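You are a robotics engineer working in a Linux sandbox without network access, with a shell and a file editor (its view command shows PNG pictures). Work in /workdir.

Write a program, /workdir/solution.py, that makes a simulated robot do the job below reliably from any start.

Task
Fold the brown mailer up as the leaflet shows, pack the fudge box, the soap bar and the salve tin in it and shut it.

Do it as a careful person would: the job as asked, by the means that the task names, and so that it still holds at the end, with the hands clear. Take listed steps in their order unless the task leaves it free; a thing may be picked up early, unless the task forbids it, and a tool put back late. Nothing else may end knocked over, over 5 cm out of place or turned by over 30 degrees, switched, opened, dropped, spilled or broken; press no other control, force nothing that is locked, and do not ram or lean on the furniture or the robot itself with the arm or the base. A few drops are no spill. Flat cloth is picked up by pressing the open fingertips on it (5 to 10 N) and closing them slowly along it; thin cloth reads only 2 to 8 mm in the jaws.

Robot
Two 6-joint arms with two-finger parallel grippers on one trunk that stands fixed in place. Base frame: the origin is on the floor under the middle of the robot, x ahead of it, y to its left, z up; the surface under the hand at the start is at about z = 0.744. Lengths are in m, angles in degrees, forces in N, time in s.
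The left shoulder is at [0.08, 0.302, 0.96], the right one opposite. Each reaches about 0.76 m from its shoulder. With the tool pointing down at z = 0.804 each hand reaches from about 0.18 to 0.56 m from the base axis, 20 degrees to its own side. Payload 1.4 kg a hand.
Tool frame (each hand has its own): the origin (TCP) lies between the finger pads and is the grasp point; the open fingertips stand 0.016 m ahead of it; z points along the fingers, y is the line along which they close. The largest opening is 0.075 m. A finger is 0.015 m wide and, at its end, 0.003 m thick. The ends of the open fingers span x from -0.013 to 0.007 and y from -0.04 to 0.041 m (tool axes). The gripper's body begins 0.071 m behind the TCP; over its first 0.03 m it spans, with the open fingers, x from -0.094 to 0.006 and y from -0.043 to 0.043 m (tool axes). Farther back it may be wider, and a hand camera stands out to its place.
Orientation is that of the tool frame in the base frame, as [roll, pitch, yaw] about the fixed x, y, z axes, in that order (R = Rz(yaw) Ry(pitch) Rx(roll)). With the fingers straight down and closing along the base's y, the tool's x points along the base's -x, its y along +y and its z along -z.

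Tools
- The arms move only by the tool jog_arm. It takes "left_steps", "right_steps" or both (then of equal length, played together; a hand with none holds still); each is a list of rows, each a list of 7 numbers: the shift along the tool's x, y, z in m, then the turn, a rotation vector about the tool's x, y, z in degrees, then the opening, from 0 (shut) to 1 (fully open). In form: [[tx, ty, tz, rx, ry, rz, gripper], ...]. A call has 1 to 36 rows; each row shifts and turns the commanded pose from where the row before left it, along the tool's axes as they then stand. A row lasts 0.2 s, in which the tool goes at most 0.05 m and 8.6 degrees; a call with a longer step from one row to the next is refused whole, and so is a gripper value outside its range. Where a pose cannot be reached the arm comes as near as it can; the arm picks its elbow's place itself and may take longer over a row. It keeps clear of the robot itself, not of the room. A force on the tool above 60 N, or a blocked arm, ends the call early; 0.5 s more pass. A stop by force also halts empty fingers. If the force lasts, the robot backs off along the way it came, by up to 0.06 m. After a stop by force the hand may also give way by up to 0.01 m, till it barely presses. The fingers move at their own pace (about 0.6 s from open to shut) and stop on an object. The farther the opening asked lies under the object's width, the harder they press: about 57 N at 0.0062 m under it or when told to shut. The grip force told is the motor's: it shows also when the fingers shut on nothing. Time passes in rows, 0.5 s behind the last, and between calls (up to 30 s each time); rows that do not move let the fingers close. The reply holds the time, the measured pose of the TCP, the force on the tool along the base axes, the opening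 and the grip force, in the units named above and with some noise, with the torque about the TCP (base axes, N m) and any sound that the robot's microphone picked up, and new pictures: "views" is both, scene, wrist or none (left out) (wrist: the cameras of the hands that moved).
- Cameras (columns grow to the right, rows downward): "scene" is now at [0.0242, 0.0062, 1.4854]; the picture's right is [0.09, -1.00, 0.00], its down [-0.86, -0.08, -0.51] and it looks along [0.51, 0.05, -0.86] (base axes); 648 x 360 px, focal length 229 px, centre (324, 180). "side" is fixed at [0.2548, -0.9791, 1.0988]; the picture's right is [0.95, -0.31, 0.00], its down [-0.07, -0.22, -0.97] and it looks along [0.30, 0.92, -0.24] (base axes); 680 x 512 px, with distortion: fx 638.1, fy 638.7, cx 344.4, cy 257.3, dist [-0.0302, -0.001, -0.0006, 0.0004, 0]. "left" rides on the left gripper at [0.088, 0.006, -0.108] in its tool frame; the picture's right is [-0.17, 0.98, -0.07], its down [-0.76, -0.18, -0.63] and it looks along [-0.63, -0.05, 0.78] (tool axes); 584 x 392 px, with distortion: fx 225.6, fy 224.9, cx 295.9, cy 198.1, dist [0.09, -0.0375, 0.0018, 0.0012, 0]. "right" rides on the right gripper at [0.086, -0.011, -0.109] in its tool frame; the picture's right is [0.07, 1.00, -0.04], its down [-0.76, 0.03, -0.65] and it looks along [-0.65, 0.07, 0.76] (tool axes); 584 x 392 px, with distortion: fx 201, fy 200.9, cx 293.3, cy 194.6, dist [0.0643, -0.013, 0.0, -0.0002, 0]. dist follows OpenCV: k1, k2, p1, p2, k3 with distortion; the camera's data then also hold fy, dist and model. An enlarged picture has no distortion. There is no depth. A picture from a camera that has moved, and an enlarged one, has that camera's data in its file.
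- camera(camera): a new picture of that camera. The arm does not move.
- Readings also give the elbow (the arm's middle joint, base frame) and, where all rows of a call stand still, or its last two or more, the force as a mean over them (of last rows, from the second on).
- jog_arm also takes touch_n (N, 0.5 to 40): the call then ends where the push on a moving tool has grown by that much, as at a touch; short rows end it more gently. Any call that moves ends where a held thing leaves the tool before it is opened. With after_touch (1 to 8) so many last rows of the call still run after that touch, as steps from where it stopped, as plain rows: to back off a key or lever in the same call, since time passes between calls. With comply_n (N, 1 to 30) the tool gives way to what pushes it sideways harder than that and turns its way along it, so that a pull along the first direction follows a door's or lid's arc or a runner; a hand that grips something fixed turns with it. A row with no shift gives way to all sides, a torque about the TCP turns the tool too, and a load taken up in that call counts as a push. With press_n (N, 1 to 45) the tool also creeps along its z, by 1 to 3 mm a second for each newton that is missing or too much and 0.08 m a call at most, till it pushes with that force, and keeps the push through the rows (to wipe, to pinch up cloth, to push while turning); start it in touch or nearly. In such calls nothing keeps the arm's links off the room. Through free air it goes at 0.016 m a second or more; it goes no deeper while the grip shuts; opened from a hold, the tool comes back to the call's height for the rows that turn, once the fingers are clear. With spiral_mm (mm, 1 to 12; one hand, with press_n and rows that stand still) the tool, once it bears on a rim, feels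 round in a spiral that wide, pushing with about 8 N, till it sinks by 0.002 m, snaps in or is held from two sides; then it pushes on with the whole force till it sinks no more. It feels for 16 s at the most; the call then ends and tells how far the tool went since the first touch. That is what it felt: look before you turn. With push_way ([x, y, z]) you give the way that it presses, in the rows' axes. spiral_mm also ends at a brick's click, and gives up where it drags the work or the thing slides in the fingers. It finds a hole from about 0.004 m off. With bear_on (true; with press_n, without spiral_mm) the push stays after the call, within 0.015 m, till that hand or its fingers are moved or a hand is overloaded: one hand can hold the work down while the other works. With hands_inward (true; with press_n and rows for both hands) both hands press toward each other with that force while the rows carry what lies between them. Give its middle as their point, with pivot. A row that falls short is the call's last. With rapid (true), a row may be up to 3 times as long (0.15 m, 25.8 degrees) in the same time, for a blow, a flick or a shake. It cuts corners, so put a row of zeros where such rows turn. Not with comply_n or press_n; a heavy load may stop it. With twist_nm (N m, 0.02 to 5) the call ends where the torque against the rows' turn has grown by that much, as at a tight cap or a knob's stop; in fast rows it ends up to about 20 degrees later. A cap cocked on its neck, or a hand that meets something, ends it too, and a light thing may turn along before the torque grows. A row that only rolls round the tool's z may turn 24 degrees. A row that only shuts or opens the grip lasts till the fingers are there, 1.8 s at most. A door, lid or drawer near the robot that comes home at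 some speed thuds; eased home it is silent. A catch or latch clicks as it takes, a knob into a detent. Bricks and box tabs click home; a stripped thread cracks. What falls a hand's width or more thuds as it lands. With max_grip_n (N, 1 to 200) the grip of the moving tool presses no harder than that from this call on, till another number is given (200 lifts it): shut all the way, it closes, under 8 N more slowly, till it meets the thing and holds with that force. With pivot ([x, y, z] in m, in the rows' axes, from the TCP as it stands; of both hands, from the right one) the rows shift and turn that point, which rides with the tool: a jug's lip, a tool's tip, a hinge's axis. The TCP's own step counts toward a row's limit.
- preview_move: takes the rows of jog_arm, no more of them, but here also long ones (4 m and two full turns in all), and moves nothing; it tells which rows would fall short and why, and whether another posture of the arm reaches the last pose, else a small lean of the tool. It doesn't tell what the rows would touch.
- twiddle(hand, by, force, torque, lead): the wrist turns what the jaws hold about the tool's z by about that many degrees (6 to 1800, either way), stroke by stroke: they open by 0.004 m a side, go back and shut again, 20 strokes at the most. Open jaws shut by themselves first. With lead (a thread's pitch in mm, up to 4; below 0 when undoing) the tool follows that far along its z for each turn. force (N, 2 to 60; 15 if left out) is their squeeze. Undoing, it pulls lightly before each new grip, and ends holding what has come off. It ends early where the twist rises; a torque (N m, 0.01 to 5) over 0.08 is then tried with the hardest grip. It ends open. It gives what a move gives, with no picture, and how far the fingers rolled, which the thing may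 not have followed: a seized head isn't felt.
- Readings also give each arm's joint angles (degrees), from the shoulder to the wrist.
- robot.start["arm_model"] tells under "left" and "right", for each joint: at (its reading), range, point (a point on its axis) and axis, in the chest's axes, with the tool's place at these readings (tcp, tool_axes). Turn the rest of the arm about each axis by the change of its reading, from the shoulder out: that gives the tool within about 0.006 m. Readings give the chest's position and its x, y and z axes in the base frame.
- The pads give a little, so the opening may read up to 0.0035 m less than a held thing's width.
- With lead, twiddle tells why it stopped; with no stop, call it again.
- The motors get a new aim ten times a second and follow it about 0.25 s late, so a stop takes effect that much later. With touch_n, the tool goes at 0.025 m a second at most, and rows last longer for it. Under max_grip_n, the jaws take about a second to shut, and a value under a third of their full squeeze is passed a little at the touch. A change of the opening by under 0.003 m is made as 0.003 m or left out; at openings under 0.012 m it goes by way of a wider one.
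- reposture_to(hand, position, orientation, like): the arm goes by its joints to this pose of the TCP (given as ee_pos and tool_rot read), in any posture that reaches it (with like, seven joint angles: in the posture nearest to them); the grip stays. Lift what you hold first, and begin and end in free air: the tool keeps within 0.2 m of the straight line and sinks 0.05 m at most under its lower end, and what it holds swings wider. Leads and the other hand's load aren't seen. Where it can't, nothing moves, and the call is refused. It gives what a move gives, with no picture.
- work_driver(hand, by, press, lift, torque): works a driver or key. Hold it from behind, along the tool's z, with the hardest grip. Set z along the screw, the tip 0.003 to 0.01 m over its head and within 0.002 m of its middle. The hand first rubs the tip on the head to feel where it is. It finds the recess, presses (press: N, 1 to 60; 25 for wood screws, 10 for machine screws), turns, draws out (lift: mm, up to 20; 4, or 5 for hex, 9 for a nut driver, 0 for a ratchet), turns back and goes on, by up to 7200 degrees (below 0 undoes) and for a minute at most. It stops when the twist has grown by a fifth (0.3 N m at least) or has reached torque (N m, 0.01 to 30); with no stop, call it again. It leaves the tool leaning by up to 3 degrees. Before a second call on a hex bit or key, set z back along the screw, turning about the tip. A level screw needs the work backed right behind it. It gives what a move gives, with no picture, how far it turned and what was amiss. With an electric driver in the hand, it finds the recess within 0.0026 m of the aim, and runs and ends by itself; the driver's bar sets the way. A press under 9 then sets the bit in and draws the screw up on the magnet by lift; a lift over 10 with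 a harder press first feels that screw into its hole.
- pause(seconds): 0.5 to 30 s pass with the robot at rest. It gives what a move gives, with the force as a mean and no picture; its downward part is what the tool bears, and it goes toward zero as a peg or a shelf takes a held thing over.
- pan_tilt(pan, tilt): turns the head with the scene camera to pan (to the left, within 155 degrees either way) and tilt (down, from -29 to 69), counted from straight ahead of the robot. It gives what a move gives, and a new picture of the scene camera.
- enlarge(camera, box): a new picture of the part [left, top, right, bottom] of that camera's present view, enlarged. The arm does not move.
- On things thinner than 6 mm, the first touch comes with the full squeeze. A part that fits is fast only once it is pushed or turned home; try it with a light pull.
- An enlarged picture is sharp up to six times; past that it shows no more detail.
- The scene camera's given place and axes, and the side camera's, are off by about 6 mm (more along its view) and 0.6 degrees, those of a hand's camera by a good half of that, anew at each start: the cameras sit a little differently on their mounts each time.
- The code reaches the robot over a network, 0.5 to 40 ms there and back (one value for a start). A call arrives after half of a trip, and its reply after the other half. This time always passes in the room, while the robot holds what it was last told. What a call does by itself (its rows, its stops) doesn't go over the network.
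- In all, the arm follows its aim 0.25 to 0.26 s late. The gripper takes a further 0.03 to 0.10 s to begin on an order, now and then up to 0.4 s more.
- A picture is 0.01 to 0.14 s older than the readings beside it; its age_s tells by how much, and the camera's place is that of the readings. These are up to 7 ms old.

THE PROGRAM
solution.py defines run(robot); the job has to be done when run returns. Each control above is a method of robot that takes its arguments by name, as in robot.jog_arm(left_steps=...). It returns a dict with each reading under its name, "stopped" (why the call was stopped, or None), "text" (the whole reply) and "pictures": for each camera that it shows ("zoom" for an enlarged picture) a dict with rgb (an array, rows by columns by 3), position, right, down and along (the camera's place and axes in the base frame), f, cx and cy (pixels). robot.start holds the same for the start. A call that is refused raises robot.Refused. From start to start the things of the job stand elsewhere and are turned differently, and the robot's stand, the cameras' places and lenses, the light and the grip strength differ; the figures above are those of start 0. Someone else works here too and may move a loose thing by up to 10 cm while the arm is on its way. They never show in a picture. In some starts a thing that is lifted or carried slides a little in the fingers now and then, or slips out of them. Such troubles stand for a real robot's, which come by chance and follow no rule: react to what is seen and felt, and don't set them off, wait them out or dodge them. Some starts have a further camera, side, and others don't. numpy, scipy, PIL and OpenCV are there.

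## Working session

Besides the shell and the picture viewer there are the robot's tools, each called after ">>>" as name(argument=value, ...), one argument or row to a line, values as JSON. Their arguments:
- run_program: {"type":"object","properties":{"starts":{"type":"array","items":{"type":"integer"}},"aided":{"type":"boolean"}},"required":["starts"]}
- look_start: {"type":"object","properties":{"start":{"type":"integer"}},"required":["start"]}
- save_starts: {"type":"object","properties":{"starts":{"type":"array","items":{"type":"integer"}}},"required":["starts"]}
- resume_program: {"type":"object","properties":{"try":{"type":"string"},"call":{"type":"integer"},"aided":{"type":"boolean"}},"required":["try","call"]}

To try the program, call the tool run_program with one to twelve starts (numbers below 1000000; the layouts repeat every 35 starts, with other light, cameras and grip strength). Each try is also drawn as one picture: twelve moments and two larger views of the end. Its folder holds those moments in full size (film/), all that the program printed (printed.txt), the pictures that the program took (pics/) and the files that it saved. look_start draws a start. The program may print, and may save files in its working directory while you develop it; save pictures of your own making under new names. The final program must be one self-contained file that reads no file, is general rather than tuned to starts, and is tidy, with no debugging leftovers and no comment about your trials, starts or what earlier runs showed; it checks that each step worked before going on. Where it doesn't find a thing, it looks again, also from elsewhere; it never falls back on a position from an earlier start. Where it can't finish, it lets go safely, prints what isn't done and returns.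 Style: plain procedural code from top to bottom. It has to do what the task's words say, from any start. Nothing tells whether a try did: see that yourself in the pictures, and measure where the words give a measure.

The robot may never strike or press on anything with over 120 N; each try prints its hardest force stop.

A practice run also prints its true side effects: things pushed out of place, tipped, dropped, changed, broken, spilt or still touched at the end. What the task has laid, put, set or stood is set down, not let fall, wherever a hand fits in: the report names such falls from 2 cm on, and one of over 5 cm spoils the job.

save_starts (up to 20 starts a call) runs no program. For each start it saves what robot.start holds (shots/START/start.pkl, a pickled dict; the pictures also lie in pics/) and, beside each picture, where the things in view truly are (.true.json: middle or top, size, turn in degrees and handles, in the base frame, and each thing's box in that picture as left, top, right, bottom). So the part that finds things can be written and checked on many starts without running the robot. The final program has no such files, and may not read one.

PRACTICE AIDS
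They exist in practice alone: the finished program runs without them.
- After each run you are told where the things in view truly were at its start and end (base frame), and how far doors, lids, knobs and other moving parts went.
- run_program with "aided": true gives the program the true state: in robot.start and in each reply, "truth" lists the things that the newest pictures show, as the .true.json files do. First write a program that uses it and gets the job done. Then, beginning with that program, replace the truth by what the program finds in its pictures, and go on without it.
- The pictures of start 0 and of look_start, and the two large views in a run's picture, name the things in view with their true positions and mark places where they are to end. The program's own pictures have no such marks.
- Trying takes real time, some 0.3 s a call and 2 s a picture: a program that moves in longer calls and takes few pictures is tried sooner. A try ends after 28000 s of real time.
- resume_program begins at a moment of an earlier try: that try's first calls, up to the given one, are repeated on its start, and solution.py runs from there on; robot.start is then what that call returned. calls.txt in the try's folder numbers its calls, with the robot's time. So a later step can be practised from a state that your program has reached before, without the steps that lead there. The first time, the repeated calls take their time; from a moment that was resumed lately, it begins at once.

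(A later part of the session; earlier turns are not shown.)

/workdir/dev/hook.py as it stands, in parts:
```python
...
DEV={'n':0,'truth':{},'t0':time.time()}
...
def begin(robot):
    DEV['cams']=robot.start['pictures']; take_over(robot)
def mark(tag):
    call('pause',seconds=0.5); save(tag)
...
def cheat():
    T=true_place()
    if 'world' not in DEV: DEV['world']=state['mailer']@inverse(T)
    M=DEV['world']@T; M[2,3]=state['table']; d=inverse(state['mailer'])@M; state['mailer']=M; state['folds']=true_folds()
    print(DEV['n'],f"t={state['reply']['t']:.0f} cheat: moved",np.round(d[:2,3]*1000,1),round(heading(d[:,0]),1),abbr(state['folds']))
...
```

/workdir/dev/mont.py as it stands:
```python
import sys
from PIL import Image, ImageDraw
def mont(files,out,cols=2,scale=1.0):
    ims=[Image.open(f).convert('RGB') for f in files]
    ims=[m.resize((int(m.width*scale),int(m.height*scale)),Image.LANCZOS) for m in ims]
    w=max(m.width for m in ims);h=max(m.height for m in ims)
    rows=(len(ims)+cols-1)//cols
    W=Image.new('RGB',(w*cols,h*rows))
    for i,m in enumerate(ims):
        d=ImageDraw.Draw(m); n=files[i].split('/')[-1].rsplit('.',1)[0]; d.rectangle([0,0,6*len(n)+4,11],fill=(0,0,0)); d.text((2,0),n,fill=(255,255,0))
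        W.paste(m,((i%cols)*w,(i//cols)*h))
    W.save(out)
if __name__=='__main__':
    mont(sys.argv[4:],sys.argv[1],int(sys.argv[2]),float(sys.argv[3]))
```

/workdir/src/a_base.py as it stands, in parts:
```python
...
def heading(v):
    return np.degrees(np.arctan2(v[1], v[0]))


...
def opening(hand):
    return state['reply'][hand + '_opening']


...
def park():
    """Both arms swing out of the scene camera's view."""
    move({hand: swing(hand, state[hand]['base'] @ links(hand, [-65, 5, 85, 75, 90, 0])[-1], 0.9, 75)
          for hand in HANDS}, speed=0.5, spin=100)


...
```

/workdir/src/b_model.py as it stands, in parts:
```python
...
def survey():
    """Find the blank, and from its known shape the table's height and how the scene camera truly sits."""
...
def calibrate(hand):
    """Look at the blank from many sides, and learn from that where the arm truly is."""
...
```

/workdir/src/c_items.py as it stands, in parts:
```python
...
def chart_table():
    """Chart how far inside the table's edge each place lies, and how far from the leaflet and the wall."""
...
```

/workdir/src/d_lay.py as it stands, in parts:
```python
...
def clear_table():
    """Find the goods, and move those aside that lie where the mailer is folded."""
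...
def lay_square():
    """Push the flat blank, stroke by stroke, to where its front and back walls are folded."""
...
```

```bash
cd /workdir && cat src/c_items.py src/d_lay.py
```

```text
# ---------------------------------------------------------------- finding the goods

CELL = 0.005
TALL = 0.02
GOODS = {   # usual length and width; hue, greenness and lightness as in tint_doubt(), and how much these vary
    'fudge box': {'size': (0.09, 0.042), 'tint': (0.45, 0.0, 0.95), 'spread': (0.22, 0.06, 0.3)},
    'soap bar': {'size': (0.07, 0.045), 'tint': (0.5, 0.22, 0.55), 'spread': (0.2, 0.09, 0.3)},
    'salve tin': {'size': (0.052, 0.052), 'tint': (1.6, 0.25, 0.7), 'spread': (0.6, 0.2, 0.35)},
}


def disc(radius, hole=0):
    far = np.hypot(*np.mgrid[-radius:radius + 1, -radius:radius + 1])
    return ((far <= radius) & (far >= hole)).astype(np.uint8)


def averaged(image, stencil):
    return cv2.filter2D(image.astype(np.float32), -1, stencil / stencil.sum())


def bluish(rgb):
    return (warmth(rgb) < -0.025) & (rgb[..., 2] - rgb[..., 0] > 6)


def tints(rgb, table):
    """Red over blue against the table's, green over both, and lightness against the table's."""
    own, relative = np.log(rgb + 4), np.log((rgb + 4) / (table + 4))
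    return np.stack([relative @ (1, 0, -1), own @ (-0.6, 1, -0.4), relative[..., 1]], -1)


def tint_doubt(name, rgb, table):
    return (((tints(rgb, table) - GOODS[name]['tint']) / GOODS[name]['spread']) ** 2).sum(-1)


def item_corners(name, place, size):
    angles = np.arange(0, 360, 20)
    ring = np.c_[cos(angles), sin(angles)] if name == 'salve tin' else np.array([(1, 1), (-1, 1), (-1, -1), (1, -1)])
    return carry(place, [(*corner, z) for corner in ring * size / 2 for z in (0, -0.8 * TALL)])


def fit_item(name, picture, camera, rough):
    """The pose of an item's top and its size, from its outline against the table, and the doubt about them."""
    camera, angles, middle = inverse(rough) @ camera, np.arange(0, 360, 5), np.zeros(3)
    lens = camera[:3, 3]
    blur = max(0.001, 0.5 * np.linalg.norm(lens) / picture['f'])
    for _ in range(3):
        rays = middle + np.c_[cos(angles), sin(angles), 0 * angles][:, None] * np.arange(0, 0.08, 0.0007)[:, None]
        rgb = colours_at(picture, pixels(picture, camera, rays))
        if not bluish(rgb[:, 75:]).any():
            return {'doubt': np.inf}
        table, colour = np.median(rgb[:, 75:][bluish(rgb[:, 75:])], 0), rgb[:, :20].mean((0, 1))
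        limits = np.clip(tints(colour, table) * (0.5, 0, 0.65), (0.15, 9, 0.33), (0.6, 9, 9))
        bare = averaged((tints(rgb, table) < limits).all(-1) | (rgb[..., 1] < 0.3 * table[1]), np.ones((1, 9))) > 0.5
        rim = rays[np.arange(len(rays)), bare.argmax(1)][bare.any(1) & ~bare[:, 0]]
        if len(rim) < 30:
            return {'doubt': np.inf}
        middle = (np.percentile(rim, 8, 0) + np.percentile(rim, 92, 0)) / 2

    def shape(v):
        return nudge([v[0], v[1], 0, 0, 0, v[2]]), np.array(GOODS[name]['size']) * (1 + np.clip(v[3], -0.3, 0.3))

    def outside(v, points):
        corners = item_corners(name, *shape(v))
        flat = (lens + (corners - lens) * lens[2] / (lens[2] - corners[:, 2:]))[:, :2]
        hull = flat[cv2.convexHull(flat.astype(np.float32), returnPoints=False).ravel()]
        outward = unit((np.roll(hull, -1, 0) - hull) @ [[0, -1], [1, 0]])
        return (points[..., :2] @ outward.T - (hull * outward).sum(1)).max(-1)

    def misses(v):
        return np.r_[outside(v, rim) / blur - 0.4, 20 * v[3]]

    fit = min((least_squares(misses, (*middle[:2], yaw, 0), loss='cauchy', x_scale=(0.01, 0.01, 0.3, 0.1), ftol=1e-3,
                             max_nfev=30) for yaw in (0, 0.8, 1.6, 2.4)), key=lambda fit: fit.cost)
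    goes_on = np.abs(np.log((rgb[np.abs(outside(fit.x, rays) - 0.008) < 0.003] + 4) / (colour + 4))).max(1) < 0.22
    return {'name': name, 'pose': rough @ shape(fit.x)[0], 'size': shape(fit.x)[1],
            'doubt': tint_doubt(name, colour, table) + (len(angles) - (np.abs(fit.fun) < 2).sum()) / 4
            + (fit.x[3] / 0.1) ** 2 + 60 * goes_on.sum() / (len(goes_on) + 1)}


def see_item(name, picture, camera, region, enlarge=False):
    """Try the places in a region that have an item's colour and the table round them; None if it is at none."""
    grid = table_grid(CELL) + TALL * Z
    rgb = colours_at(picture, pixels(picture, camera, grid))
    weight = bluish(rgb)[..., None] + np.full(3, 0.001)
    table = averaged(rgb * weight, disc(20, 10)) / averaged(weight, disc(20, 10))
    bare = bluish(rgb) & (tints(rgb, table) < (0.25, 9, 0.45)).all(-1)
    ringed = averaged(bare, disc(14, 10))
    doubt = tint_doubt(name, averaged(rgb, disc(3)), table) + 40 * averaged(bare, disc(4))
    doubt = np.where(region & (ringed > 0.3), doubt + 30 * np.maximum(0.8 - ringed, 0) ** 2, np.inf)
    best = {'doubt': 13}
    for _ in range(6):
        if doubt.min() > 20 or best['doubt'] < 5:
            break
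        spot = grid[np.unravel_index(doubt.argmin(), doubt.shape)]
        doubt[np.linalg.norm(grid - spot, axis=2) < 0.04] = np.inf
        view = close_up(spot, 0.11) if enlarge else (picture, camera)
        fit = min((fit_item(kind, *view, pose(spot)) for kind in GOODS), key=lambda fit: fit['doubt'])
        if fit['doubt'] < best['doubt'] and fit['name'] == name:
            best = fit
    return best if 'pose' in best else None


def distance_to(point):
    return np.linalg.norm(table_grid(CELL)[..., :2] - point[:2], axis=2)


def look_up(chart, points):
    """The values of a chart of the table at points."""
    cells = np.clip(np.round((np.asarray(points)[..., :2] + (0, 0.9)) / CELL).astype(int), 0, np.array(state[chart].shape) - 1)
    return state[chart][cells[..., 0], cells[..., 1]]


def chart_table():
    """Chart how far inside the table's edge each place lies, and how far from the leaflet and the wall."""
    picture, camera = scene_picture()
    grid = table_grid(CELL)
    rgb = cv2.blur(colours_at(picture, pixels(picture, camera, grid)), (3, 3))
    blank = np.any([within(name, carry(inverse(state['mailer']), grid), 0.012) for name in PANELS], 0)
    usual = np.median(rgb[(distance_to(on(0, 60, 0)) < 0.3) & bluish(rgb)], 0)
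    blue = ((warmth(rgb) < 0.45 * warmth(usual)) & (rgb[..., 2] > 0.3 * usual[2])).astype(np.uint8)
    _, parts, sizes, _ = cv2.connectedComponentsWithStats(cv2.morphologyEx(blue, cv2.MORPH_OPEN, disc(4)))
    blue = ((parts > 0) & (sizes[parts, cv2.CC_STAT_AREA] > 1500)).astype(np.uint8)
    top = cv2.fillConvexPoly(0 * blue, cv2.convexHull(cv2.findNonZero(blue)), 1)
    blocked = ((blue == 0) & ~blank & (top.cumsum(0) > 16)).astype(np.uint8)
    parts = cv2.connectedComponents(cv2.morphologyEx(blocked, cv2.MORPH_OPEN, disc(3)))[1]
    blocked = (parts > 0) & np.isin(parts, parts[-1])
    state.update(inside=CELL * cv2.distanceTransform(top, cv2.DIST_L2, 5),
                 room=CELL * cv2.distanceTransform((~blocked).astype(np.uint8), cv2.DIST_L2, 5))


def find_item(name):
    """Look for an item with the scene camera, and if it isn't seen, with the hands' cameras."""
    region = cv2.dilate(state['inside'], disc(14)) > 0
    park()
    item = see_item(name, *scene_picture(), region, enlarge=True)
    for hand, x, y in [(hand, x, y) for hand in HANDS for x, y in ((0.33, 0.45), (0.33, 0.2), (0.48, 0.3))]:
        if item is None:
            T = tool_at((x, SIDE[hand] * y, state['table'] + 0.2), axes((2.5 * (x - 0.33), 0, -1), x=-X))
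            move({hand: swing(hand, T, state['table'] + 0.18)}, speed=0.35, spin=80, wait=0.4, views='wrist')
            item = see_item(name, *hand_camera(hand), region & (state['room'] > 0))
            park()
    require(item is not None, f'the {name} cannot be found')
    state['goods'][name] = item


# ---------------------------------------------------------------- laying the blank square before the robot

def on(x, y, z):
    """A place on the mailer, in mm, as a point in the room."""
    return carry(state['mailer'], mm(x, y, z))


def raised(T, height):
    return pose(mm(0, 0, height)) @ T


def aside(hand, T):
    """A tool pose, moved out to the hand's own side of the work and turned as the arm turns."""
    tip, foot = carry(T, TIP), (0.06, 0.3 * SIDE[hand], 0)
    out = np.array([min(tip[0], 0.42), SIDE[hand] * max(0.28, SIDE[hand] * tip[1]), tip[2]])
    return tool_at(out, turn(Z, heading(out - foot) - heading(tip - foot)) @ T[:3, :3])


def travel(targets, floor=110, gap=None):
    """Take hands to their poses. They turn beside the work, so many mm over the table, and come in from there."""
    paths = {}
    for hand, T in targets.items():
        start = aside(hand, state[hand]['aim']['pose'])
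        paths[hand] = [stop(start)] + swing(hand, aside(hand, T), state['table'] + floor / 1000, gap, start) + [stop(T)]
    move(paths, speed=0.35, spin=80)


def stand_by(*hands):
    """Hands wait beside the work, out of the scene camera's view of it."""
    move({hand: [stop(aside(hand, state[hand]['aim']['pose']))] for hand in hands}, speed=0.35)


def lift_off(*hands):
    """Hands stop pressing, where they have got to, and rise."""
    move({hand: [stop(tool_pose(hand)), stop(raised(tool_pose(hand), 95))] for hand in hands}, speed=0.12)


def can_go(hand, T, margin=6):
    """Whether the arm gets to a tool pose, and the hand keeps off the leaflet there, which leans back."""
    corners = carry(T, HAND_CORNERS)
    corners[:, 0] -= 0.3 * (corners[:, 2] - state['table'])
    return look_up('room', corners).min() > 0.012 and leeway(hand, T) > margin


def grip_pose(place, pitch, roll=0):
    """The tool pose that grips an item across its width, the fingers pitched toward its x."""
    R = place[:3, :3] @ turn(X, roll) @ axes((sin(pitch), 0, -cos(pitch)), x=-X)
    return tool_at(carry(place, mm(0, 0, -6.5)), R, TIP - mm(0, 0, 8))


def choose_grip(name, place, pitches):
    """The best hand, turn of the item's pose, pitch and roll for gripping it there; None if it is out of reach."""
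    others = [item_corners(other, item['pose'], item['size']) for other, item in state['goods'].items() if other != name]
    turns = range(0, 360, 20) if name == 'salve tin' else (0, 180, 12, -12, 168, 192)
    hand, options = 'left' if place[1, 3] > 0 else 'right', []
    for yaw, pitch, roll in [(yaw, pitch, roll) for yaw in turns for pitch in pitches for roll in (0, 10, -10)]:
        T = grip_pose(place @ pose(axes=turn(Z, yaw)), pitch, roll)
        if can_go(hand, T, 5) and can_go(hand, raised(T, 60), 5):
            fingers = carry(T, mm(*[(x, y, z) for y in (-42, 42) for x, z in ((4, -5), (-3, 16), (-25, 0))]))
            crowded = sum(cv2.pointPolygonTest(cv2.convexHull(np.float32(corners[:, :2])), tuple(point[:2]), True) > -0.004
                          for corners in others for point in fingers)
            askew = (roll != 0) + (name != 'salve tin' and yaw % 180 != 0)
            options.append((20 * crowded + 25 * askew + abs(pitch - 15) / 4 - min(leeway(hand, T), 30), yaw, pitch, roll))
    return (hand, *min(options)[1:]) if options else None


def fly(hand, T, gap=None, **options):
    """Take a hand over the table to a pose beside the mailer."""
    return move({hand: swing(hand, T, state['table'] + 0.055, gap)}, speed=0.25, spin=70, **options)


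def pick_up(name, pitches):
    """Grip an item and raise it. Returns the hand, the item's pose and the grip's; None if that didn't work."""
    for _ in range(4):
        place = state['goods'][name]['pose']
        choice = choose_grip(name, place, pitches)
        if choice is None:
            return None
        hand, yaw, pitch, roll = choice
        place = place @ pose(axes=turn(Z, yaw))
        fly(hand, raised(grip_pose(place, pitch, roll), 55), 75, wait=0.6, views='wrist')
        item = see_item(name, *hand_camera(hand), distance_to(place[:, 3]) < 0.15)
        if item is None:
            return None
        state['goods'][name] = item
        turned = wrap(2 * heading(place[:3, :3].T @ item['pose'][:3, 0])) / 2 * (name != 'salve tin')
        if np.linalg.norm(offset(place, item['pose'])[0]) < 0.02 and abs(turned) < 12:
            break
    else:
        return None
    place = pose(item['pose'][:3, 3], turn(Z, turned + wrap(2 * yaw) / 2 * (name != 'salve tin')) @ place[:3, :3])
    grip = grip_pose(place, pitch, roll)
    move({hand: [stop(raised(grip, 40), min(75, 1000 * item['size'][1] + 22)), stop(raised(grip, 8)), stop(grip)]}, speed=0.1)
    move({hand: [stop(grip, 0)]}, wait=1.4, max_grip_n=10)
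    width = opening(hand)
    state['carrying'] = abs(width - item['size'][1]) < 0.008
    if state['carrying'] and move({hand: [stop(raised(grip, 10)), stop(raised(grip, 40))]}, speed=0.08):
        if abs(opening(hand) - width) < 0.003:
            item['size'] = item['size'] * (width + 0.001) / item['size'][1]
            return hand, place, grip
    open_and_rise(hand, 75)
    return None


def open_and_rise(hand, gap, height=60):
    state['carrying'] = False
    T = state[hand]['aim']['pose']
    move({hand: [stop(T, gap)] * 4 + [stop(raised(T, 10)), stop(raised(T, height))]}, speed=0.12, max_grip_n=200)


def set_down(hand, T, height=60):
    """Lower what the hand carries till it stands, and let go. False if it slipped out before."""
    held = move({hand: [stop(raised(T, up)) for up in (14, 8, 4, 1, -2)]}, speed=0.1)
    open_and_rise(hand, 1000 * opening(hand) + 9, height)
    return held


HUB = np.array([0.408, 0.033])     # where the middle of the blank lies while it is turned
ANY_PITCH, PACKING_PITCH = (0, 15, 32, 45), (32,)


def free_places(name, side):
    """Poses on the table, near ones first, where an item is out of the way and easy to take again."""
    grid = table_grid(CELL) + TALL * Z
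    gaps = [state['inside'] - 0.07, state['room'] - 0.13, distance_to(HUB) - 0.41, distance_to(on(0, 60, 0)) - 0.32,
            grid[..., 0] - 0.3, 0.52 - grid[..., 0], side * grid[..., 1]]
    gaps += [2 * (distance_to(item['pose'][:, 3]) - 0.13) for other, item in state['goods'].items() if other != name]
    cost = distance_to(state['goods'][name]['pose'][:, 3]) - 8 * np.minimum(gaps, 0).sum(0)
    spots = grid[::4, ::4].reshape(-1, 3)[cost[::4, ::4].argsort(None)[:12]]
    return [pose(spot, turn(Z, yaw)) for spot in spots for yaw in (0, 20, -20, 40, -40, 60, -60, 90, -90)]


def put_aside(name):
    """Move an item to where it is out of the way and can be gripped as the packing needs."""
    taken = pick_up(name, ANY_PITCH)
    if taken is not None:
        hand, place, grip = taken
        for spot in free_places(name, SIDE[hand]) + [pose(place[:3, 3])]:
            goal = spot @ pose(axes=place[:3, :3])
            T = goal @ inverse(place) @ grip
            if can_go(hand, T) and can_go(hand, raised(T, 60)) and any(
                    can_go(hand, grip_pose(goal @ pose(axes=turn(Z, yaw)), PACKING_PITCH[0]), 15) for yaw in (0, 180)):
                break
        if fly(hand, raised(T, 40)):
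            set_down(hand, T)
        else:
            open_and_rise(hand, 75)
    find_item(name)


def clear_table():
    """Find the goods, and move those aside that lie where the mailer is folded."""
    for name in GOODS:
        find_item(name)
    for name in sorted(GOODS, key=lambda name: -abs(state['goods'][name]['pose'][1, 3])):
        for _ in range(4):
            if np.linalg.norm(state['goods'][name]['pose'][:2, 3] - HUB) < 0.365:
                put_aside(name)


MIDDLE = mm(0, 60, 0)      # the flat blank's centre of friction
SPREAD = 0.125             # how far from there the friction acts, in the mean


def edge_pushes():
    """Pushes on the blank's straight edges: the fingertip's place, the edge's outward direction, the push's way."""
    roomy = ~np.any([within(name, EDGE_POINTS + 0.016 * EDGE_OUTWARD, 0.012) for name in PANELS], 0)
    straight = np.all([np.any([within(name, EDGE_POINTS + s * np.cross(Z, EDGE_OUTWARD), 0.002) for name in PANELS], 0)
                       for s in (-0.013, 0.013)], 0)
    return [((EDGE_POINTS[i] + 0.004 * EDGE_OUTWARD[i]) * (1, 1, 0), EDGE_OUTWARD[i], turn(Z, slant) @ -EDGE_OUTWARD[i])
            for i in np.flatnonzero(roomy & straight)[::2] for slant in (-18, 0, 18)]


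def pushed(point, push, far):
    """How the blank moves, in its own frame, when a fingertip pushes a point of it so far."""
    rate = np.cross(point - MIDDLE, push)[2] / SPREAD ** 2 + 1e-6
    pivot = MIDDLE + np.cross(Z, push) / rate
    return about(pivot, Z, np.degrees(np.sign(rate) * far / np.linalg.norm(point - pivot)))


def pushing_poses(track):
    """A hand and its tool poses that take the shut fingertips along a track on the table; None if none does."""
    for hand in sorted(HANDS, key=lambda hand: -SIDE[hand] * np.mean(track, 0)[1]):
        outs = (np.array(track) - (0.06, 0.3 * SIDE[hand], 0)) * (1, 1, 0)
        tilts = np.interp(np.linalg.norm(outs, axis=1), (0.4, 0.62), (5, 40))
        poses = [tool_at(point, axes(out * sin(tilt) - Z * cos(tilt), x=SIDE[hand] * np.cross(out, Z)))
                 for point, out, tilt in zip(track, unit(outs), tilts)]
        if all(SIDE[hand] * T[1, 3] > -0.03 and can_go(hand, T, 8) for T in poses + [raised(poses[0], 60)]):
            return hand, poses
    return None


def plan_push(goal):
    """The push that brings the blank nearest to a pose, as a hand and its tool poses; None if none helps."""
    def cost(place):
        far = np.linalg.norm(carry(place, MIDDLE) - carry(goal, MIDDLE))
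        return np.hypot(far + 5 * far ** 2, 0.005 * wrap(heading(place[:, 0]) - heading(goal[:, 0]))) + 5 * far ** 2

    def safety(place):
        outline = carry(place, EDGE_POINTS[::3])
        return min(look_up('room', outline).min() - 0.025, look_up('inside', carry(place, MIDDLE)) - 0.08,
                   outline[:, 0].min() - 0.15, 0)

    start = state['mailer']
    options = [(cost(start @ pushed(point, push, far)) + 0.1 * far, point, outward, push, far)
               for point, outward, push in edge_pushes() for far in (0.012, 0.022, 0.035, 0.05, 0.07, 0.1, 0.13, 0.17, 0.21)]
    for after, point, outward, push, far in sorted(options, key=lambda option: option[0]):
        if after > cost(start):
            break
        places = [start @ pushed(point, push, u) for u in np.linspace(0, far, 2 + int(far / 0.03))]
        track = np.array([carry(start, point + 0.012 * outward)] + [carry(place, point) for place in places])
        apart = min(np.linalg.norm(track - item['pose'][:3, 3], axis=1).min() for item in state['goods'].values())
        if apart > 0.08 and look_up('inside', track).min() > 0.015 and min(map(safety, places)) > safety(start) - 0.004:
            found = pushing_poses(track)
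            if found is not None:
                state['expected'] = places[-1]
                return found
    return None


def push_blank(hand, poses):
    """Shut fingertips land on the table beside the blank, and slide along their poses."""
    ways = unit(np.gradient([carry(T, TIP) for T in poses], axis=0))
    travel({hand: raised(poses[0], 55)}, floor=55, gap=0)
    move({hand: [stop(raised(poses[0], up)) for up in (14, 6, 1, -3, -5)]
          + [stop(raised(T, -1), force=1.8 * ahead - 2.5 * Z) for T, ahead in zip(poses[1:], ways[1:])]}, speed=0.1)
    aim = state[hand]['aim']
    if np.linalg.norm(lag(hand)[:2]) > 0.004:
        move({hand: [dict(aim, pose=pose(lag(hand) * (1, 1, 0)) @ aim['pose'])]}, speed=0.05)
    back = pose(-0.005 * ways[-1]) @ tool_pose(hand)
    move({hand: [stop(back, force=-1.5 * Z), stop(raised(back, 5)), stop(raised(back, 70))]}, speed=0.15)
    stand_by(hand)


def lay_square():
    """Push the flat blank, stroke by stroke, to where its front and back walls are folded."""
    goal = pose((*HUB, state['table']), turn(Z, -28)) @ pose(-MIDDLE)
    for stroke in range(24):
        locate_blank()
        shift, spin = offset(state['mailer'] @ pose(MIDDLE), goal @ pose(MIDDLE))
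        miss = max(np.linalg.norm(shift) / 0.01, abs(np.degrees(spin[2])) / 3)
        plan = plan_push(goal) if miss > 1 + stroke / 24 else None
        if plan is None:
            break
        push_blank(*plan)
    require(miss < 2.5, 'the flat mailer cannot be laid square')
```

```bash
cd /workdir && cat src/e_walls.py src/f_sides.py src/h_lid.py
```

```text
# ---------------------------------------------------------------- folding

CREASE = 1.15   # the moment that folds a crease, N m for each metre of it


def way(x, y, z):
    """A direction in the mailer's frame, as one in the room."""
    return state['mailer'][:3, :3] @ (x, y, z)


def leaning(across, along, camera):
    """Tool axes: the fingers point down, but by so many degrees toward the mailer's x and y."""
    return axes(way(sin(across), cos(across) * sin(along), -cos(across) * cos(along)), x=way(*camera, 0))


def crease_frame(name, along):
    """A frame on a crease of the floor: x points along the flat flap, away from the floor, and z up."""
    panel = PANELS[name]
    return state['mailer'] @ pose(panel['crease'] + np.abs(panel['axis']) * along / 1000, axes(Z, y=-panel['axis']))


def polar(radius, angle, behind=0.0):
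    """In a crease's frame, the point so far out on a flap that is folded by the angle, and so far behind it."""
    return np.array([radius * cos(angle) + behind * sin(angle), 0, radius * sin(angle) - behind * cos(angle)])


def backed(T, far):
    """A tool pose, drawn back along the fingers by so many mm."""
    return T @ pose(mm(0, 0, -far))


def press_on(hand, T, newtons, gap=0, floor=85):
    """Hold the mailer down with the fingertips."""
    travel({hand: backed(T, floor / -T[2, 2])}, floor=floor, gap=gap)
    move({hand: [stop(backed(T, 12)), stop(backed(T, 3)), stop(T), stop(T, force=4 * T[:3, 2]),
                 stop(T, force=3 * T[:3, 2] - 4 * Z), stop(T, force=-newtons * Z)]}, speed=0.15)


def let_go(*hands):
    """Hands stop pressing, draw back and stand by."""
    aims = {hand: state[hand]['aim'] for hand in hands}
    move({hand: [dict(aim, force=0.15 * aim['force']), stop(aim['pose']), stop(backed(aim['pose'], 90))]
          for hand, aim in aims.items()}, speed=0.15)
    stand_by(*hands)


def work(hand, path, **options):
    """One hand goes through its stops while the other, which holds the mailer, braces against its push."""
    hold = state[OTHER[hand]]['aim']
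    return move({hand: path, OTHER[hand]: [dict(hold, force=hold['force'] * Z - 0.75 * s['force'] * (1, 1, 0))
                                           for s in path]}, **options)


def lag(hand):
    """The way from where the working part of a hand is to where it should be."""
    aim = state[hand]['aim']
    return carry(aim['pose'], aim['part']) - carry(tool_pose(hand), aim['part'])


def steer(hand, path, size):
    """Work along a path a few stops at a time, and each time push by as much more as the hand lags."""
    extra = np.zeros(3)
    for i in range(0, len(path), size):
        work(hand, [dict(s, force=s['force'] + extra) for s in path[i:i + size]])
        extra = np.clip(extra + 110 * lag(hand), -4, 4)
        look2(hand); print('    ', path[i:i + size][-1]['folds'], np.round(state['mailer'][:3, :3].T @ extra, 1))


def pad(R, toward, gap):
    """The end of the pad of that finger which lies toward a direction."""
    return TIP + mm(0, np.sign(R[:, 1] @ toward) * gap / 2, 0)


def pushed_angle(hand, frame):
    """The angle of a flap that the hand is pushing."""
    x, _, z = carry(inverse(frame) @ tool_pose(hand), state[hand]['aim']['part'])
    return np.degrees(np.arctan2(z, x))


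def lift_flap(hand, flap, top, tool):
    """Start a flat flap's fold: a fingertip is pushed against its cut edge and takes it along by friction."""
    frame, length = flap['frame'], flap['length']
    need = 1000 * flap['moment'] / length
    push = 2.5 + 2 * need

    def touch(place, force=(0, 0, 0), angle=0):
        R = tool(angle)
        part = pad(R, frame[:3, 0], 75)
        return stop(tool_at(carry(frame, mm(*place)), R, part), 75, frame[:3, :3] @ force, part)

    def arc(angle, along, across, tilt):
        return touch(polar(length, angle, 1.5), polar(-along, angle, -across), tilt)

    travel({hand: touch((length + 9, 0, 50))['pose']}, floor=50, gap=75)
    move({hand: [touch((length + 9, 0, z)) for z in (12, 5, 1, -3, -6)]}, speed=0.1)
    work(hand, [touch((length + 9 - 3 * f, 0, -1.5), (-f, 0, -4)) for f in (1, 2)]
         + [touch((length, 0, -1.5), (-f, 0, -5)) for f in np.linspace(3, push, 7)]
         + [arc(a, push, need * a / 9, a) for a in (0, 3, 6)])
    aim = reached = 6
    while reached < top - 5 and aim < top + 35:
        steps = np.arange(top - reached, 0, -5)[::-1]
        work(hand, [arc(aim + a, push, need, reached + a) for a in steps], wait=0.8)
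        aim, reached = aim + steps[-1], pushed_angle(hand, frame)
        where(hand, f'{aim:.0f} {reached:.0f}')
    work(hand, [arc(aim - u * (aim - top + 16), push * (1 - u), need * (1 - u), top) for u in (0.25, 0.5, 0.75, 1)]
         + [touch(polar(length, top - 16, 1.5) + (15, 0, 0), angle=top)])


def push_flap(flap, angle, load=1.0, clear=0.0):
    """The stop at which shut fingers, reaching behind a flap's edge, hold it folded by the angle."""
    frame, depth, R = flap['frame'], flap['depth'], flap['tool'](angle)
    tilt = np.degrees(np.arctan2(-R[:, 2] @ frame[:3, 0], -R[2, 2]))
    up = depth if angle + tilt < 98 else 0
    part = pad(R, -frame[:3, 0], 4 + 0.3 * up) - mm(0, 0, up)
    radius = flap['length'] - depth + up
    need = load * 1000 * flap['moment'] / radius
    slant = max(85 - angle - tilt, np.interp(angle, (95, 120, 145, 165), (0, 22, 22, 3)) * (radius < 100))
    return dict(stop(tool_at(carry(frame, mm(*polar(radius, angle, 1.5) + clear * X)), R, part), 0,
                frame[:3, :3] @ polar(-need * sin(slant) / cos(slant), angle, -need), part), folds={flap['name']: angle})


def scoop_flap(hand, flap, top):
    """Shut fingers go down to the table beside a flap that stands off it, get under its edge and push it over."""
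    low = np.degrees((flap['depth'] + 1.5) / flap['length'])
    beside = push_flap(flap, low, 0, 14)
    move({hand: [dict(beside, pose=raised(beside['pose'], 35)), beside, push_flap(flap, low, 0)]})
    work(hand, [push_flap(flap, a, min(1, a / 30)) for a in np.arange(top, low, -6)[::-1]])


def crush_wall(hand, wall):
    """Press a wall down as far as it goes, so that it springs back no farther than upright."""
    work(hand, [push_flap(wall, a, np.interp(a, (132, 150), (1.1, 4.4))) for a in range(132, 161, 4)], wait=5.4)
    where(hand, pushed_angle(hand, wall['frame'])); some('front','back','lid','tuck')
    work(hand, [push_flap(wall, a, np.interp(a, (90, 135, 160), (0, 0.6, 2))) for a in range(155, 69, -5)])


def fold_front_wall():
    wall = {'name': 'front wall', 'frame': crease_frame('front wall', 30), 'length': 64.6, 'moment': 0.25, 'depth': 14,
            'tool': lambda a: leaning(0, np.interp(a, (90, 150), (30, 15)), (-1, 0))}
    press_on('left', tool_at(on(0, 30, 3), leaning(0, -45, (-1, 0))), 22)
    lift_flap('right', wall, 40, lambda a: leaning(0, np.clip(a, 6, 30), (-1, 0)))
    some('front wall')
    scoop_flap('right', wall, 128)
    crush_wall('right', wall)
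    let_go(*HANDS)


def fold_back_wall():
    whole = {'name': 'back wall', 'frame': crease_frame('back wall', -20), 'length': 237.7, 'moment': 0.23, 'depth': 22,
             'tool': lambda a: leaning(np.interp(a, (0, 40), (25, 40)), -25, (-1, 0))}
    wall = {'name': 'back wall', 'frame': crease_frame('back wall', 0), 'length': 65, 'moment': 0.25, 'depth': 12,
            'tool': lambda a: leaning(10, -np.interp(a, (70, 150), (50, 15)), (-1, 0))}
    press_on('right', tool_at(on(-20, 175, 3), leaning(5, 40, (-1, 0))), 22, floor=90)
    lift_flap('left', {'frame': crease_frame('tuck', -20), 'length': 58.1, 'moment': 0.23}, 40,
              lambda a: leaning(np.interp(a, (5, 30), (3, 12)), -np.clip(a, 6, 30), (-1, 0)))
    some('back wall','lid','tuck')
    lift_off('right')
    press_on('right', tool_at(on(205, 0, 3), leaning(0, 30, (0, -1))), 22, floor=90)
    scoop_flap('left', whole, 128)
    some('back wall','lid','tuck')
    work('left', [push_flap(whole, a, 0) for a in range(120, 59, -10)] + [push_flap(wall, 55, 0, 15)]
         + [push_flap(wall, a, np.interp(a, (60, 128), (0, 1))) for a in range(62, 129, 6)])
    crush_wall('left', wall)
    let_go(*HANDS)


def shift_mailer(hand, goal):
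    """Take the mailer by its standing front wall and slide it to a pose."""
    wall = panel_poses(np.eye(4), state['folds'])['front wall']
    grips = [wall @ tool_at(mm(-SIDE[hand] * 25, -103, 1.5), axes(Y, x=s * X)) for s in (-1, 1)]
    places = [between(state['mailer'], goal, u) for u in np.linspace(0, 1, 10)]
    grip = max(grips, key=lambda T: min(leeway(hand, place @ T) for place in places))
    back = grip @ pose(mm(0, 0, -50))
    travel({hand: places[0] @ back}, floor=90, gap=30)
    move({hand: [stop(places[0] @ grip), stop(places[0] @ grip, 0)]}, speed=0.1, max_grip_n=15)
    move({hand: [stop(place @ grip) for place in places]}, speed=0.1, spin=30, wait=0.2)
    move({hand: [stop(goal @ grip, 30), stop(goal @ back)]}, speed=0.1, max_grip_n=200)
    state['mailer'] = goal


def behind(name, spot, angle, newtons, R, clear=0):
    """The stop at which shut fingertips, behind a spot of a flap, hold it folded by the angle."""
    P = panel_poses(state['mailer'], {**state['folds'], name: angle})[name]
    return dict(stop(tool_at(carry(P, mm(*spot, -3 - clear)), R), 0, newtons * P[:3, 2]), folds={name: angle})


def from_side(hand, forward, lean, roll):
    """Tool axes that lean out to the hand's side of the mailer, swung toward its front and rolled about the fingers."""
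    out = way(ACROSS[hand] * cos(forward), -sin(forward), 0)
    z = -out * sin(lean) - Z * cos(lean)
    return turn(z, ACROSS[hand] * roll) @ axes(z, x=out)


def fold_ear(hand, end, top):
    s, name = ACROSS[hand], f'{hand} {end} ear'
    spot, now = (s * 140, ALONG[end] * 74), state['folds'].get(name, 0)
    stances = {'front': ((-20, 60, -3), (55, 46, 45), (64, 57, 3)), 'back': ((8, 16, 47), (55, 55, 52), (90, 87, 97))}[end]

    def at(angle, newtons=0.0, clear=0):
        return behind(name, spot, angle, newtons, from_side(hand, *[np.interp(angle, (-45, 45, 140), v) for v in stances]), clear)

    first, last = at(now, clear=20), at(55)
    outside = pose(way(s * 0.045, 0, 0.01))
    travel({hand: raised(outside @ first['pose'], 40)}, floor=65, gap=0)
    work(hand, [stop(outside @ first['pose']), first]
         + [at(a, 1.7 * min(1, (a - now) / 40)) for a in np.linspace(now, top, 18)], wait=4)
    some(hand + ' ' + end, 't wall', 'k wall')
    work(hand, [at(a) for a in np.linspace(top - 10, 55, 7)]
         + [stop(outside @ last['pose']), stop(raised(outside @ last['pose'], 50))])


def hold_front(hand):
    """Grip the front wall, hold it upright and bear down on it."""
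    s = ACROSS[hand]
    grip = tool_at(on(s * 55, -58.5, 40), leaning(-s * 32, -1, (s, 0)))
    travel({hand: backed(grip, 55)}, floor=85, gap=30)
    move({hand: [stop(backed(grip, 8)), stop(grip), stop(grip, 12), stop(grip, 0)]}, speed=0.1, max_grip_n=40, wait=0.6)
    move({hand: [stop(grip, force=-15 * Z)]})


def release(hand):
    grip = state[hand]['aim']['pose']
    move({hand: [stop(grip), stop(grip, 30), stop(grip), stop(grip), stop(backed(grip, 20)), stop(backed(grip, 70))]},
         speed=0.15, max_grip_n=200)
    stand_by(*HANDS)


def right_back_wall(hand):
    """Nudge the back wall upright, by a wing of the lid."""
    s, R = ACROSS[hand], from_side(hand, 0, 55, 0)
    spots = [tool_at(on(s * x, y, 128), R) for x, y in ((175, 108), (131, 108), (131, 84), (131, 77), (131, 73), (131, 71), (131, 71), (131, 71), (131, 85), (175, 90))]
    travel({hand: spots[0]}, gap=0)
    work(hand, [stop(T) for T in spots[1:]], speed=0.08)


def raise_side(hand):
    s, name = ACROSS[hand], hand + ' outer wall'
    lift_flap(hand, {'frame': crease_frame(hand + ' wall top', -31), 'length': 72.7, 'moment': 0.17}, 45,
              lambda a: leaning(-s * np.clip(a, 6, 25), np.interp(a, (3, 45), (4, 20)), (0, -1)))
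    some(hand)
    scoop_flap(hand, {'name': name, 'frame': crease_frame(name, -3), 'length': 134.7, 'moment': 0.15, 'depth': 16,
                      'tool': lambda a: leaning(-s * np.interp(a, (50, 100), (27, 20)), 31, (0, -1))}, 100)
    some(hand, 'k wall')


def side_stop(hand, point, tilt, gap, force=(0, 0, 0), back=0):
    """The stop that puts the inner fingertip on a point, given in the frame of the side's floor crease."""
    frame, R = crease_frame(hand + ' outer wall', -3), leaning(-ACROSS[hand] * tilt, 31, (0, -1))
    part = pad(R, -frame[:3, 0], gap + back)
    return stop(tool_at(carry(frame, mm(*point)), R, part), gap, frame[:3, :3] @ force, part)


def roll_side(hand):
    """One finger rolls the inner wall over the ears and down, while the other keeps the outer wall up."""
    path = []
    for fold in [*range(34, 131, 6), *range(134, 167, 4)]:
        point = polar(65, 90) + polar(6.9, np.interp(fold, (30, 130), (100, 155))) + polar(47, 90 + fold, 1.5)
        pull = np.interp(fold, (80, 125, 160), (0, 0.6, 0))
        path.append(side_stop(hand, point, np.interp(fold, (30, 90), (20, 0)),
                              np.interp(fold, (40, 75, 110, 130), (0, 66, 66, 6 - point[0])),
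                              np.interp(fold, (20, 45), (1.5, 2.6)) * polar(pull, 90 + fold, -1),
                              np.interp(fold, (70, 110), (5, 0))))
    work(hand, path + [side_stop(hand, (-19, 0, 21), -a, 26 + a / 2, (3, 0, 0)) for a in (3, 7, 10)], wait=0.2)
    look(hand)
    work(hand, [side_stop(hand, (-5, 0, 23), -10, 0, (1, 0, 0))], wait=0.8, max_grip_n=40)
    look(hand)


def latch_side(hand):
    """Pinch the double wall and rock the hand, which drives the tabs into their slots; then press them home."""
    before = state['clicks']
    for _ in range(3):
        work(hand, [side_stop(hand, (-4, 0, 25), -a, 0, (a / 3, 0, -min(a, 8))) for a in (5, 0, 0, 3, 6, 9, 12, 14, 16)],
             wait=1)
        look(hand)
        if state['clicks'] > before:
            break
        work(hand, [side_stop(hand, (-8, 0, 23), -a, 12 + a * 0.7, (2, 0, 0)) for a in (16, 8, 0)])
    free = side_stop(hand, (-20, 0, 25), 0, 34)
    work(hand, [side_stop(hand, (-12, 0, 25), -14, 30), free, stop(backed(free['pose'], 65)),
                side_stop(hand, (-6, 0, 80), 0, 0)] + [side_stop(hand, (-6, 0, z), 0, 0) for z in (78, 76, 73)]
         + [side_stop(hand, (-6, 0, 69), 0, 0, (0, 0, -f)) for f in (3, 9, 15, 21)], speed=0.12, wait=1.2, max_grip_n=200)
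    look(hand)
    work(hand, [side_stop(hand, (-6, 0, 69), 0, 0), stop(backed(side_stop(hand, (-6, 0, 69), 0, 0)['pose'], 40))])
    require(state['clicks'] > before, f'the tabs of the {hand} wall did not click home')


# ---------------------------------------------------------------- shutting

def fold_wing(hand, top=160):
    """One finger brings the wing round, the other backs the lid, and they squeeze the crease till it stays."""
    s, name, R = ACROSS[hand], hand + ' wing', from_side(hand, 0, 60, 0)

    def at(angle, load=1.0, clear=0):
        load = load * min(1, angle / 18)
        folds = {'lid': state['folds']['lid'] + 12 * load * max(0, cos(angle)), name: angle}
        poses = panel_poses(state['mailer'], {**state['folds'], **folds})
        point = carry(poses[name], mm(s * 126, 182, -clear))
        gap = 1000 * carry(inverse(poses['lid']), point)[2] + np.interp(angle, (0, 60, 100, 130), (0, 20, 14, 0))
        force = 3.1 * load * (poses[name][:3, 2] - way(0, 1, 0) * max(0, -cos(angle)))
        part = pad(R, way(0, -1, 0), max(gap, 0) + np.interp(angle, (10, 110), (8, 0)))
        return dict(stop(tool_at(point, R, part), max(gap, 0), force, part), folds=folds)

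    outside = pose(way(s * 0.045, 0, 0.015))
    travel({hand: outside @ at(0, 0, 25)['pose']}, gap=0)
    work(hand, [at(0, 0, 25)] + [at(a) for a in np.linspace(0, 60, 11)]); look(hand)
    work(hand, [at(a) for a in np.linspace(66, 108, 8)]); look(hand)
    work(hand, [at(a) for a in np.linspace(114, top, 8)], wait=4); look(hand)
    work(hand, [at(a, np.interp(a, (90, top), (0, 0.6))) for a in np.linspace(top - 10, 55, 9)]
         + [stop(outside @ at(55, 0)['pose'])])


def tuck_stop(hand, lid, tuck, load=1.0, clear=0):
    """The stop at which shut fingers, on the tuck flap's edge or face, hold the lid and the flap at their angles."""
    s, folds = ACROSS[hand], {'lid': lid, 'tuck': tuck}
    poses = panel_poses(state['mailer'], {**state['folds'], **folds})
    R = leaning(0, np.interp(lid + tuck, (100, 170), (84, 50)), (s, 0))
    up = 20 if lid + tuck < 96 else 0
    part = pad(R, -Z, np.interp(lid + tuck, (110, 170), (4, 0)) + 0.3 * up) - mm(0, 0, up)
    point = carry(poses['tuck'], mm(-s * 0, 276.7 + up, 0)) + mm(0, 0, clear)
    levers = [np.cross(way(1, 0, 0), point - carry(poses[name], PANELS[name]['crease'])) for name in folds]
    moments = (0.2 * np.clip(lid / 18, 0, 1), 0.23 * np.clip((tuck - state['folds']['tuck']) / 18, 0, 1))
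    force = load * np.linalg.lstsq(levers, moments, rcond=None)[0]
    return dict(stop(tool_at(point, R, part), 0, force, part), folds=folds)


def hold_side(hand):
    s = ACROSS[hand]
    press_on(hand, tool_at(on(s * 95, 0, 68.5), leaning(-s * 33, 5, (0, -1))), 18, floor=45)


def bend_tuck(hand):
    """Level fingers press on the edge of the upright tuck flap, which bends it and leaves the lid standing."""
    lid, tuck = state['folds']['lid'], state['folds']['tuck']
    travel({hand: tuck_stop(hand, lid, tuck, 0, 35)['pose']}, floor=150, gap=0)
    work(hand, [tuck_stop(hand, lid, tuck, 0, c) for c in (15, 7, 2)]
         + [tuck_stop(hand, np.interp(a, (60, 110), (lid, 8)), a, 0.8) for a in np.arange(tuck, 113, 4)], wait=2)
    look2(hand)
    work(hand, [tuck_stop(hand, a / 20, a, (a - 50) / 120) for a in range(100, 49, -10)] + [tuck_stop(hand, 0, 50, 0, 35)])


def cage_stop(hand, lid, tuck, loads=(1, 1), wider=0.0, clear=0):
    """The stop at which one fingertip on the tuck flap and one behind the lid hold both at their angles."""
    s, folds = ACROSS[hand], {'lid': lid, 'tuck': tuck}
    poses = panel_poses(state['mailer'], {**state['folds'], **folds})
    R = leaning(-s * 40, np.interp(lid, (20, 65), (0, 28)), (s, 0))
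    point = carry(poses['tuck'], mm(s * 10, 274, -clear))
    gap = 1000 * carry(inverse(poses['lid']), point)[2] / abs(R[:, 1] @ poses['lid'][:3, 2]) + wider
    on_tuck = loads[0] * 0.12 / 0.0354
    on_lid = loads[1] * max(0, 0.26 * min(1, lid / 18) - on_tuck * (0.0354 + 0.1146 * cos(tuck))) / 0.085
    part = pad(R, way(0, -1, 0), gap) + mm(6, 0, 0)
    force = on_tuck * poses['tuck'][:3, 2] + on_lid * poses['lid'][:3, 2]
    return dict(stop(tool_at(point, R, part), gap, force, part), folds=folds)


def tuck_in(hand):
    lid, tuck = state['folds']['lid'], state['folds']['tuck']
    first = cage_stop(hand, lid, tuck, (0, 0), 14)
    travel({hand: raised(first['pose'], 35)}, floor=150, gap=first['gap'])
    steer(hand, [dict(first, pose=raised(first['pose'], 8))]
          + [cage_stop(hand, lid + u * (16 - lid), tuck + u * (112 - tuck), (u, u * u), 14 * (1 - u * u)) for u in np.linspace(0, 1, 9)]
          + [cage_stop(hand, a, 112) for a in (*range(20, 57, 4), 59, 62, 64, 66, 68)], 5)
    last = state[hand]['aim']
    R = last['pose'][:3, :3]
    spot = carry(inverse(panel_poses(state['mailer'], {**state['folds'], 'lid': 68})['lid']) @ last['pose'],
                 pad(R, way(0, 1, 0), last['gap']) + mm(6, 0, 0))

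    def pressing(angle, gap, newtons):
        P = panel_poses(state['mailer'], {**state['folds'], 'lid': angle})['lid']
        R = leaning(-ACROSS[hand] * 40, np.interp(angle, (68, 88), (28, 0)), (ACROSS[hand], 0))
        part = pad(R, way(0, 1, 0), gap) + mm(6, 0, 0)
        return dict(stop(tool_at(carry(P, spot), R, part), gap, newtons * P[:3, 2], part), folds={'lid': angle, 'tuck': 100})

    work(hand, [pressing(68, g, 3) for g in (48, 54, 60)]); look2(hand)
    work(hand, [pressing(a, 60, 3) for a in range(70, 91, 2)] + [pressing(90, 60, f) for f in (6, 9, 12)], wait=5); look2(hand)
    work(hand, [pressing(90, 60, 2), pressing(85, 60, 0), pressing(60, 60, 0)], wait=2); look2(hand)
```

```bash
cd /workdir && sed -i 's/^SPREAD = 0.125 /SPREAD = 0.141 /' src/d_lay.py && cat >> dev/hook.py <<'EOF'
def wrapf(name,after):
    f=globals()[name]
    def g(*a,**k):
        r=f(*a,**k); after(r,*a,**k); return r
    globals()[name]=g
def _item(it): return None if it is None else (it['name'],np.round(it['pose'][:2,3]*1000),round(heading(it['pose'][:,0])),np.round(it['size']*1000),round(it['doubt'],1))
def now(): return f"{DEV['n']} t={state['reply']['t']:.0f}"
wrapf('see_item',lambda r,*a,**k: print(now(),'see',a[0],_item(r)))
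wrapf('pick_up',lambda r,*a,**k: print(now(),'pick',a[0],r and (r[0],round(opening(r[0])*1000,1))))
wrapf('set_down',lambda r,*a,**k: print(now(),'set',r,np.round(a[1][:2,3]*1000)))
wrapf('plan_push',lambda r,*a,**k: print(now(),'push',r and (r[0],np.round(state['expected'][:2,3]*1000),round(heading(state['expected'][:,0]),1))))
EOF
cat > solution.py <<'EOF'
exec(open('/workdir/dev/hook.py').read())
def run(robot):
    begin(robot); park(); survey(); calibrate('left'); calibrate('right'); chart_table(); mark('cal')
    try:
        clear_table(); mark('clear')
        lay_square(); cheat(); mark('laid')
    except Exception: traceback.print_exc()
EOF
cat dev/v.sh
```

```text
#!/bin/bash
# v.sh cols scale [grep] [sed range] [run]
R=${5:-$(ls -d /workdir/runs/* | tail -1)}
rm -f /workdir/pics/m.png
python3 /workdir/dev/mont.py /workdir/pics/m.png $1 $2 $(ls $R/pics/*.png | grep -v /000_ | grep -E "${3:-.}" | sed -n "${4:-p}")
```

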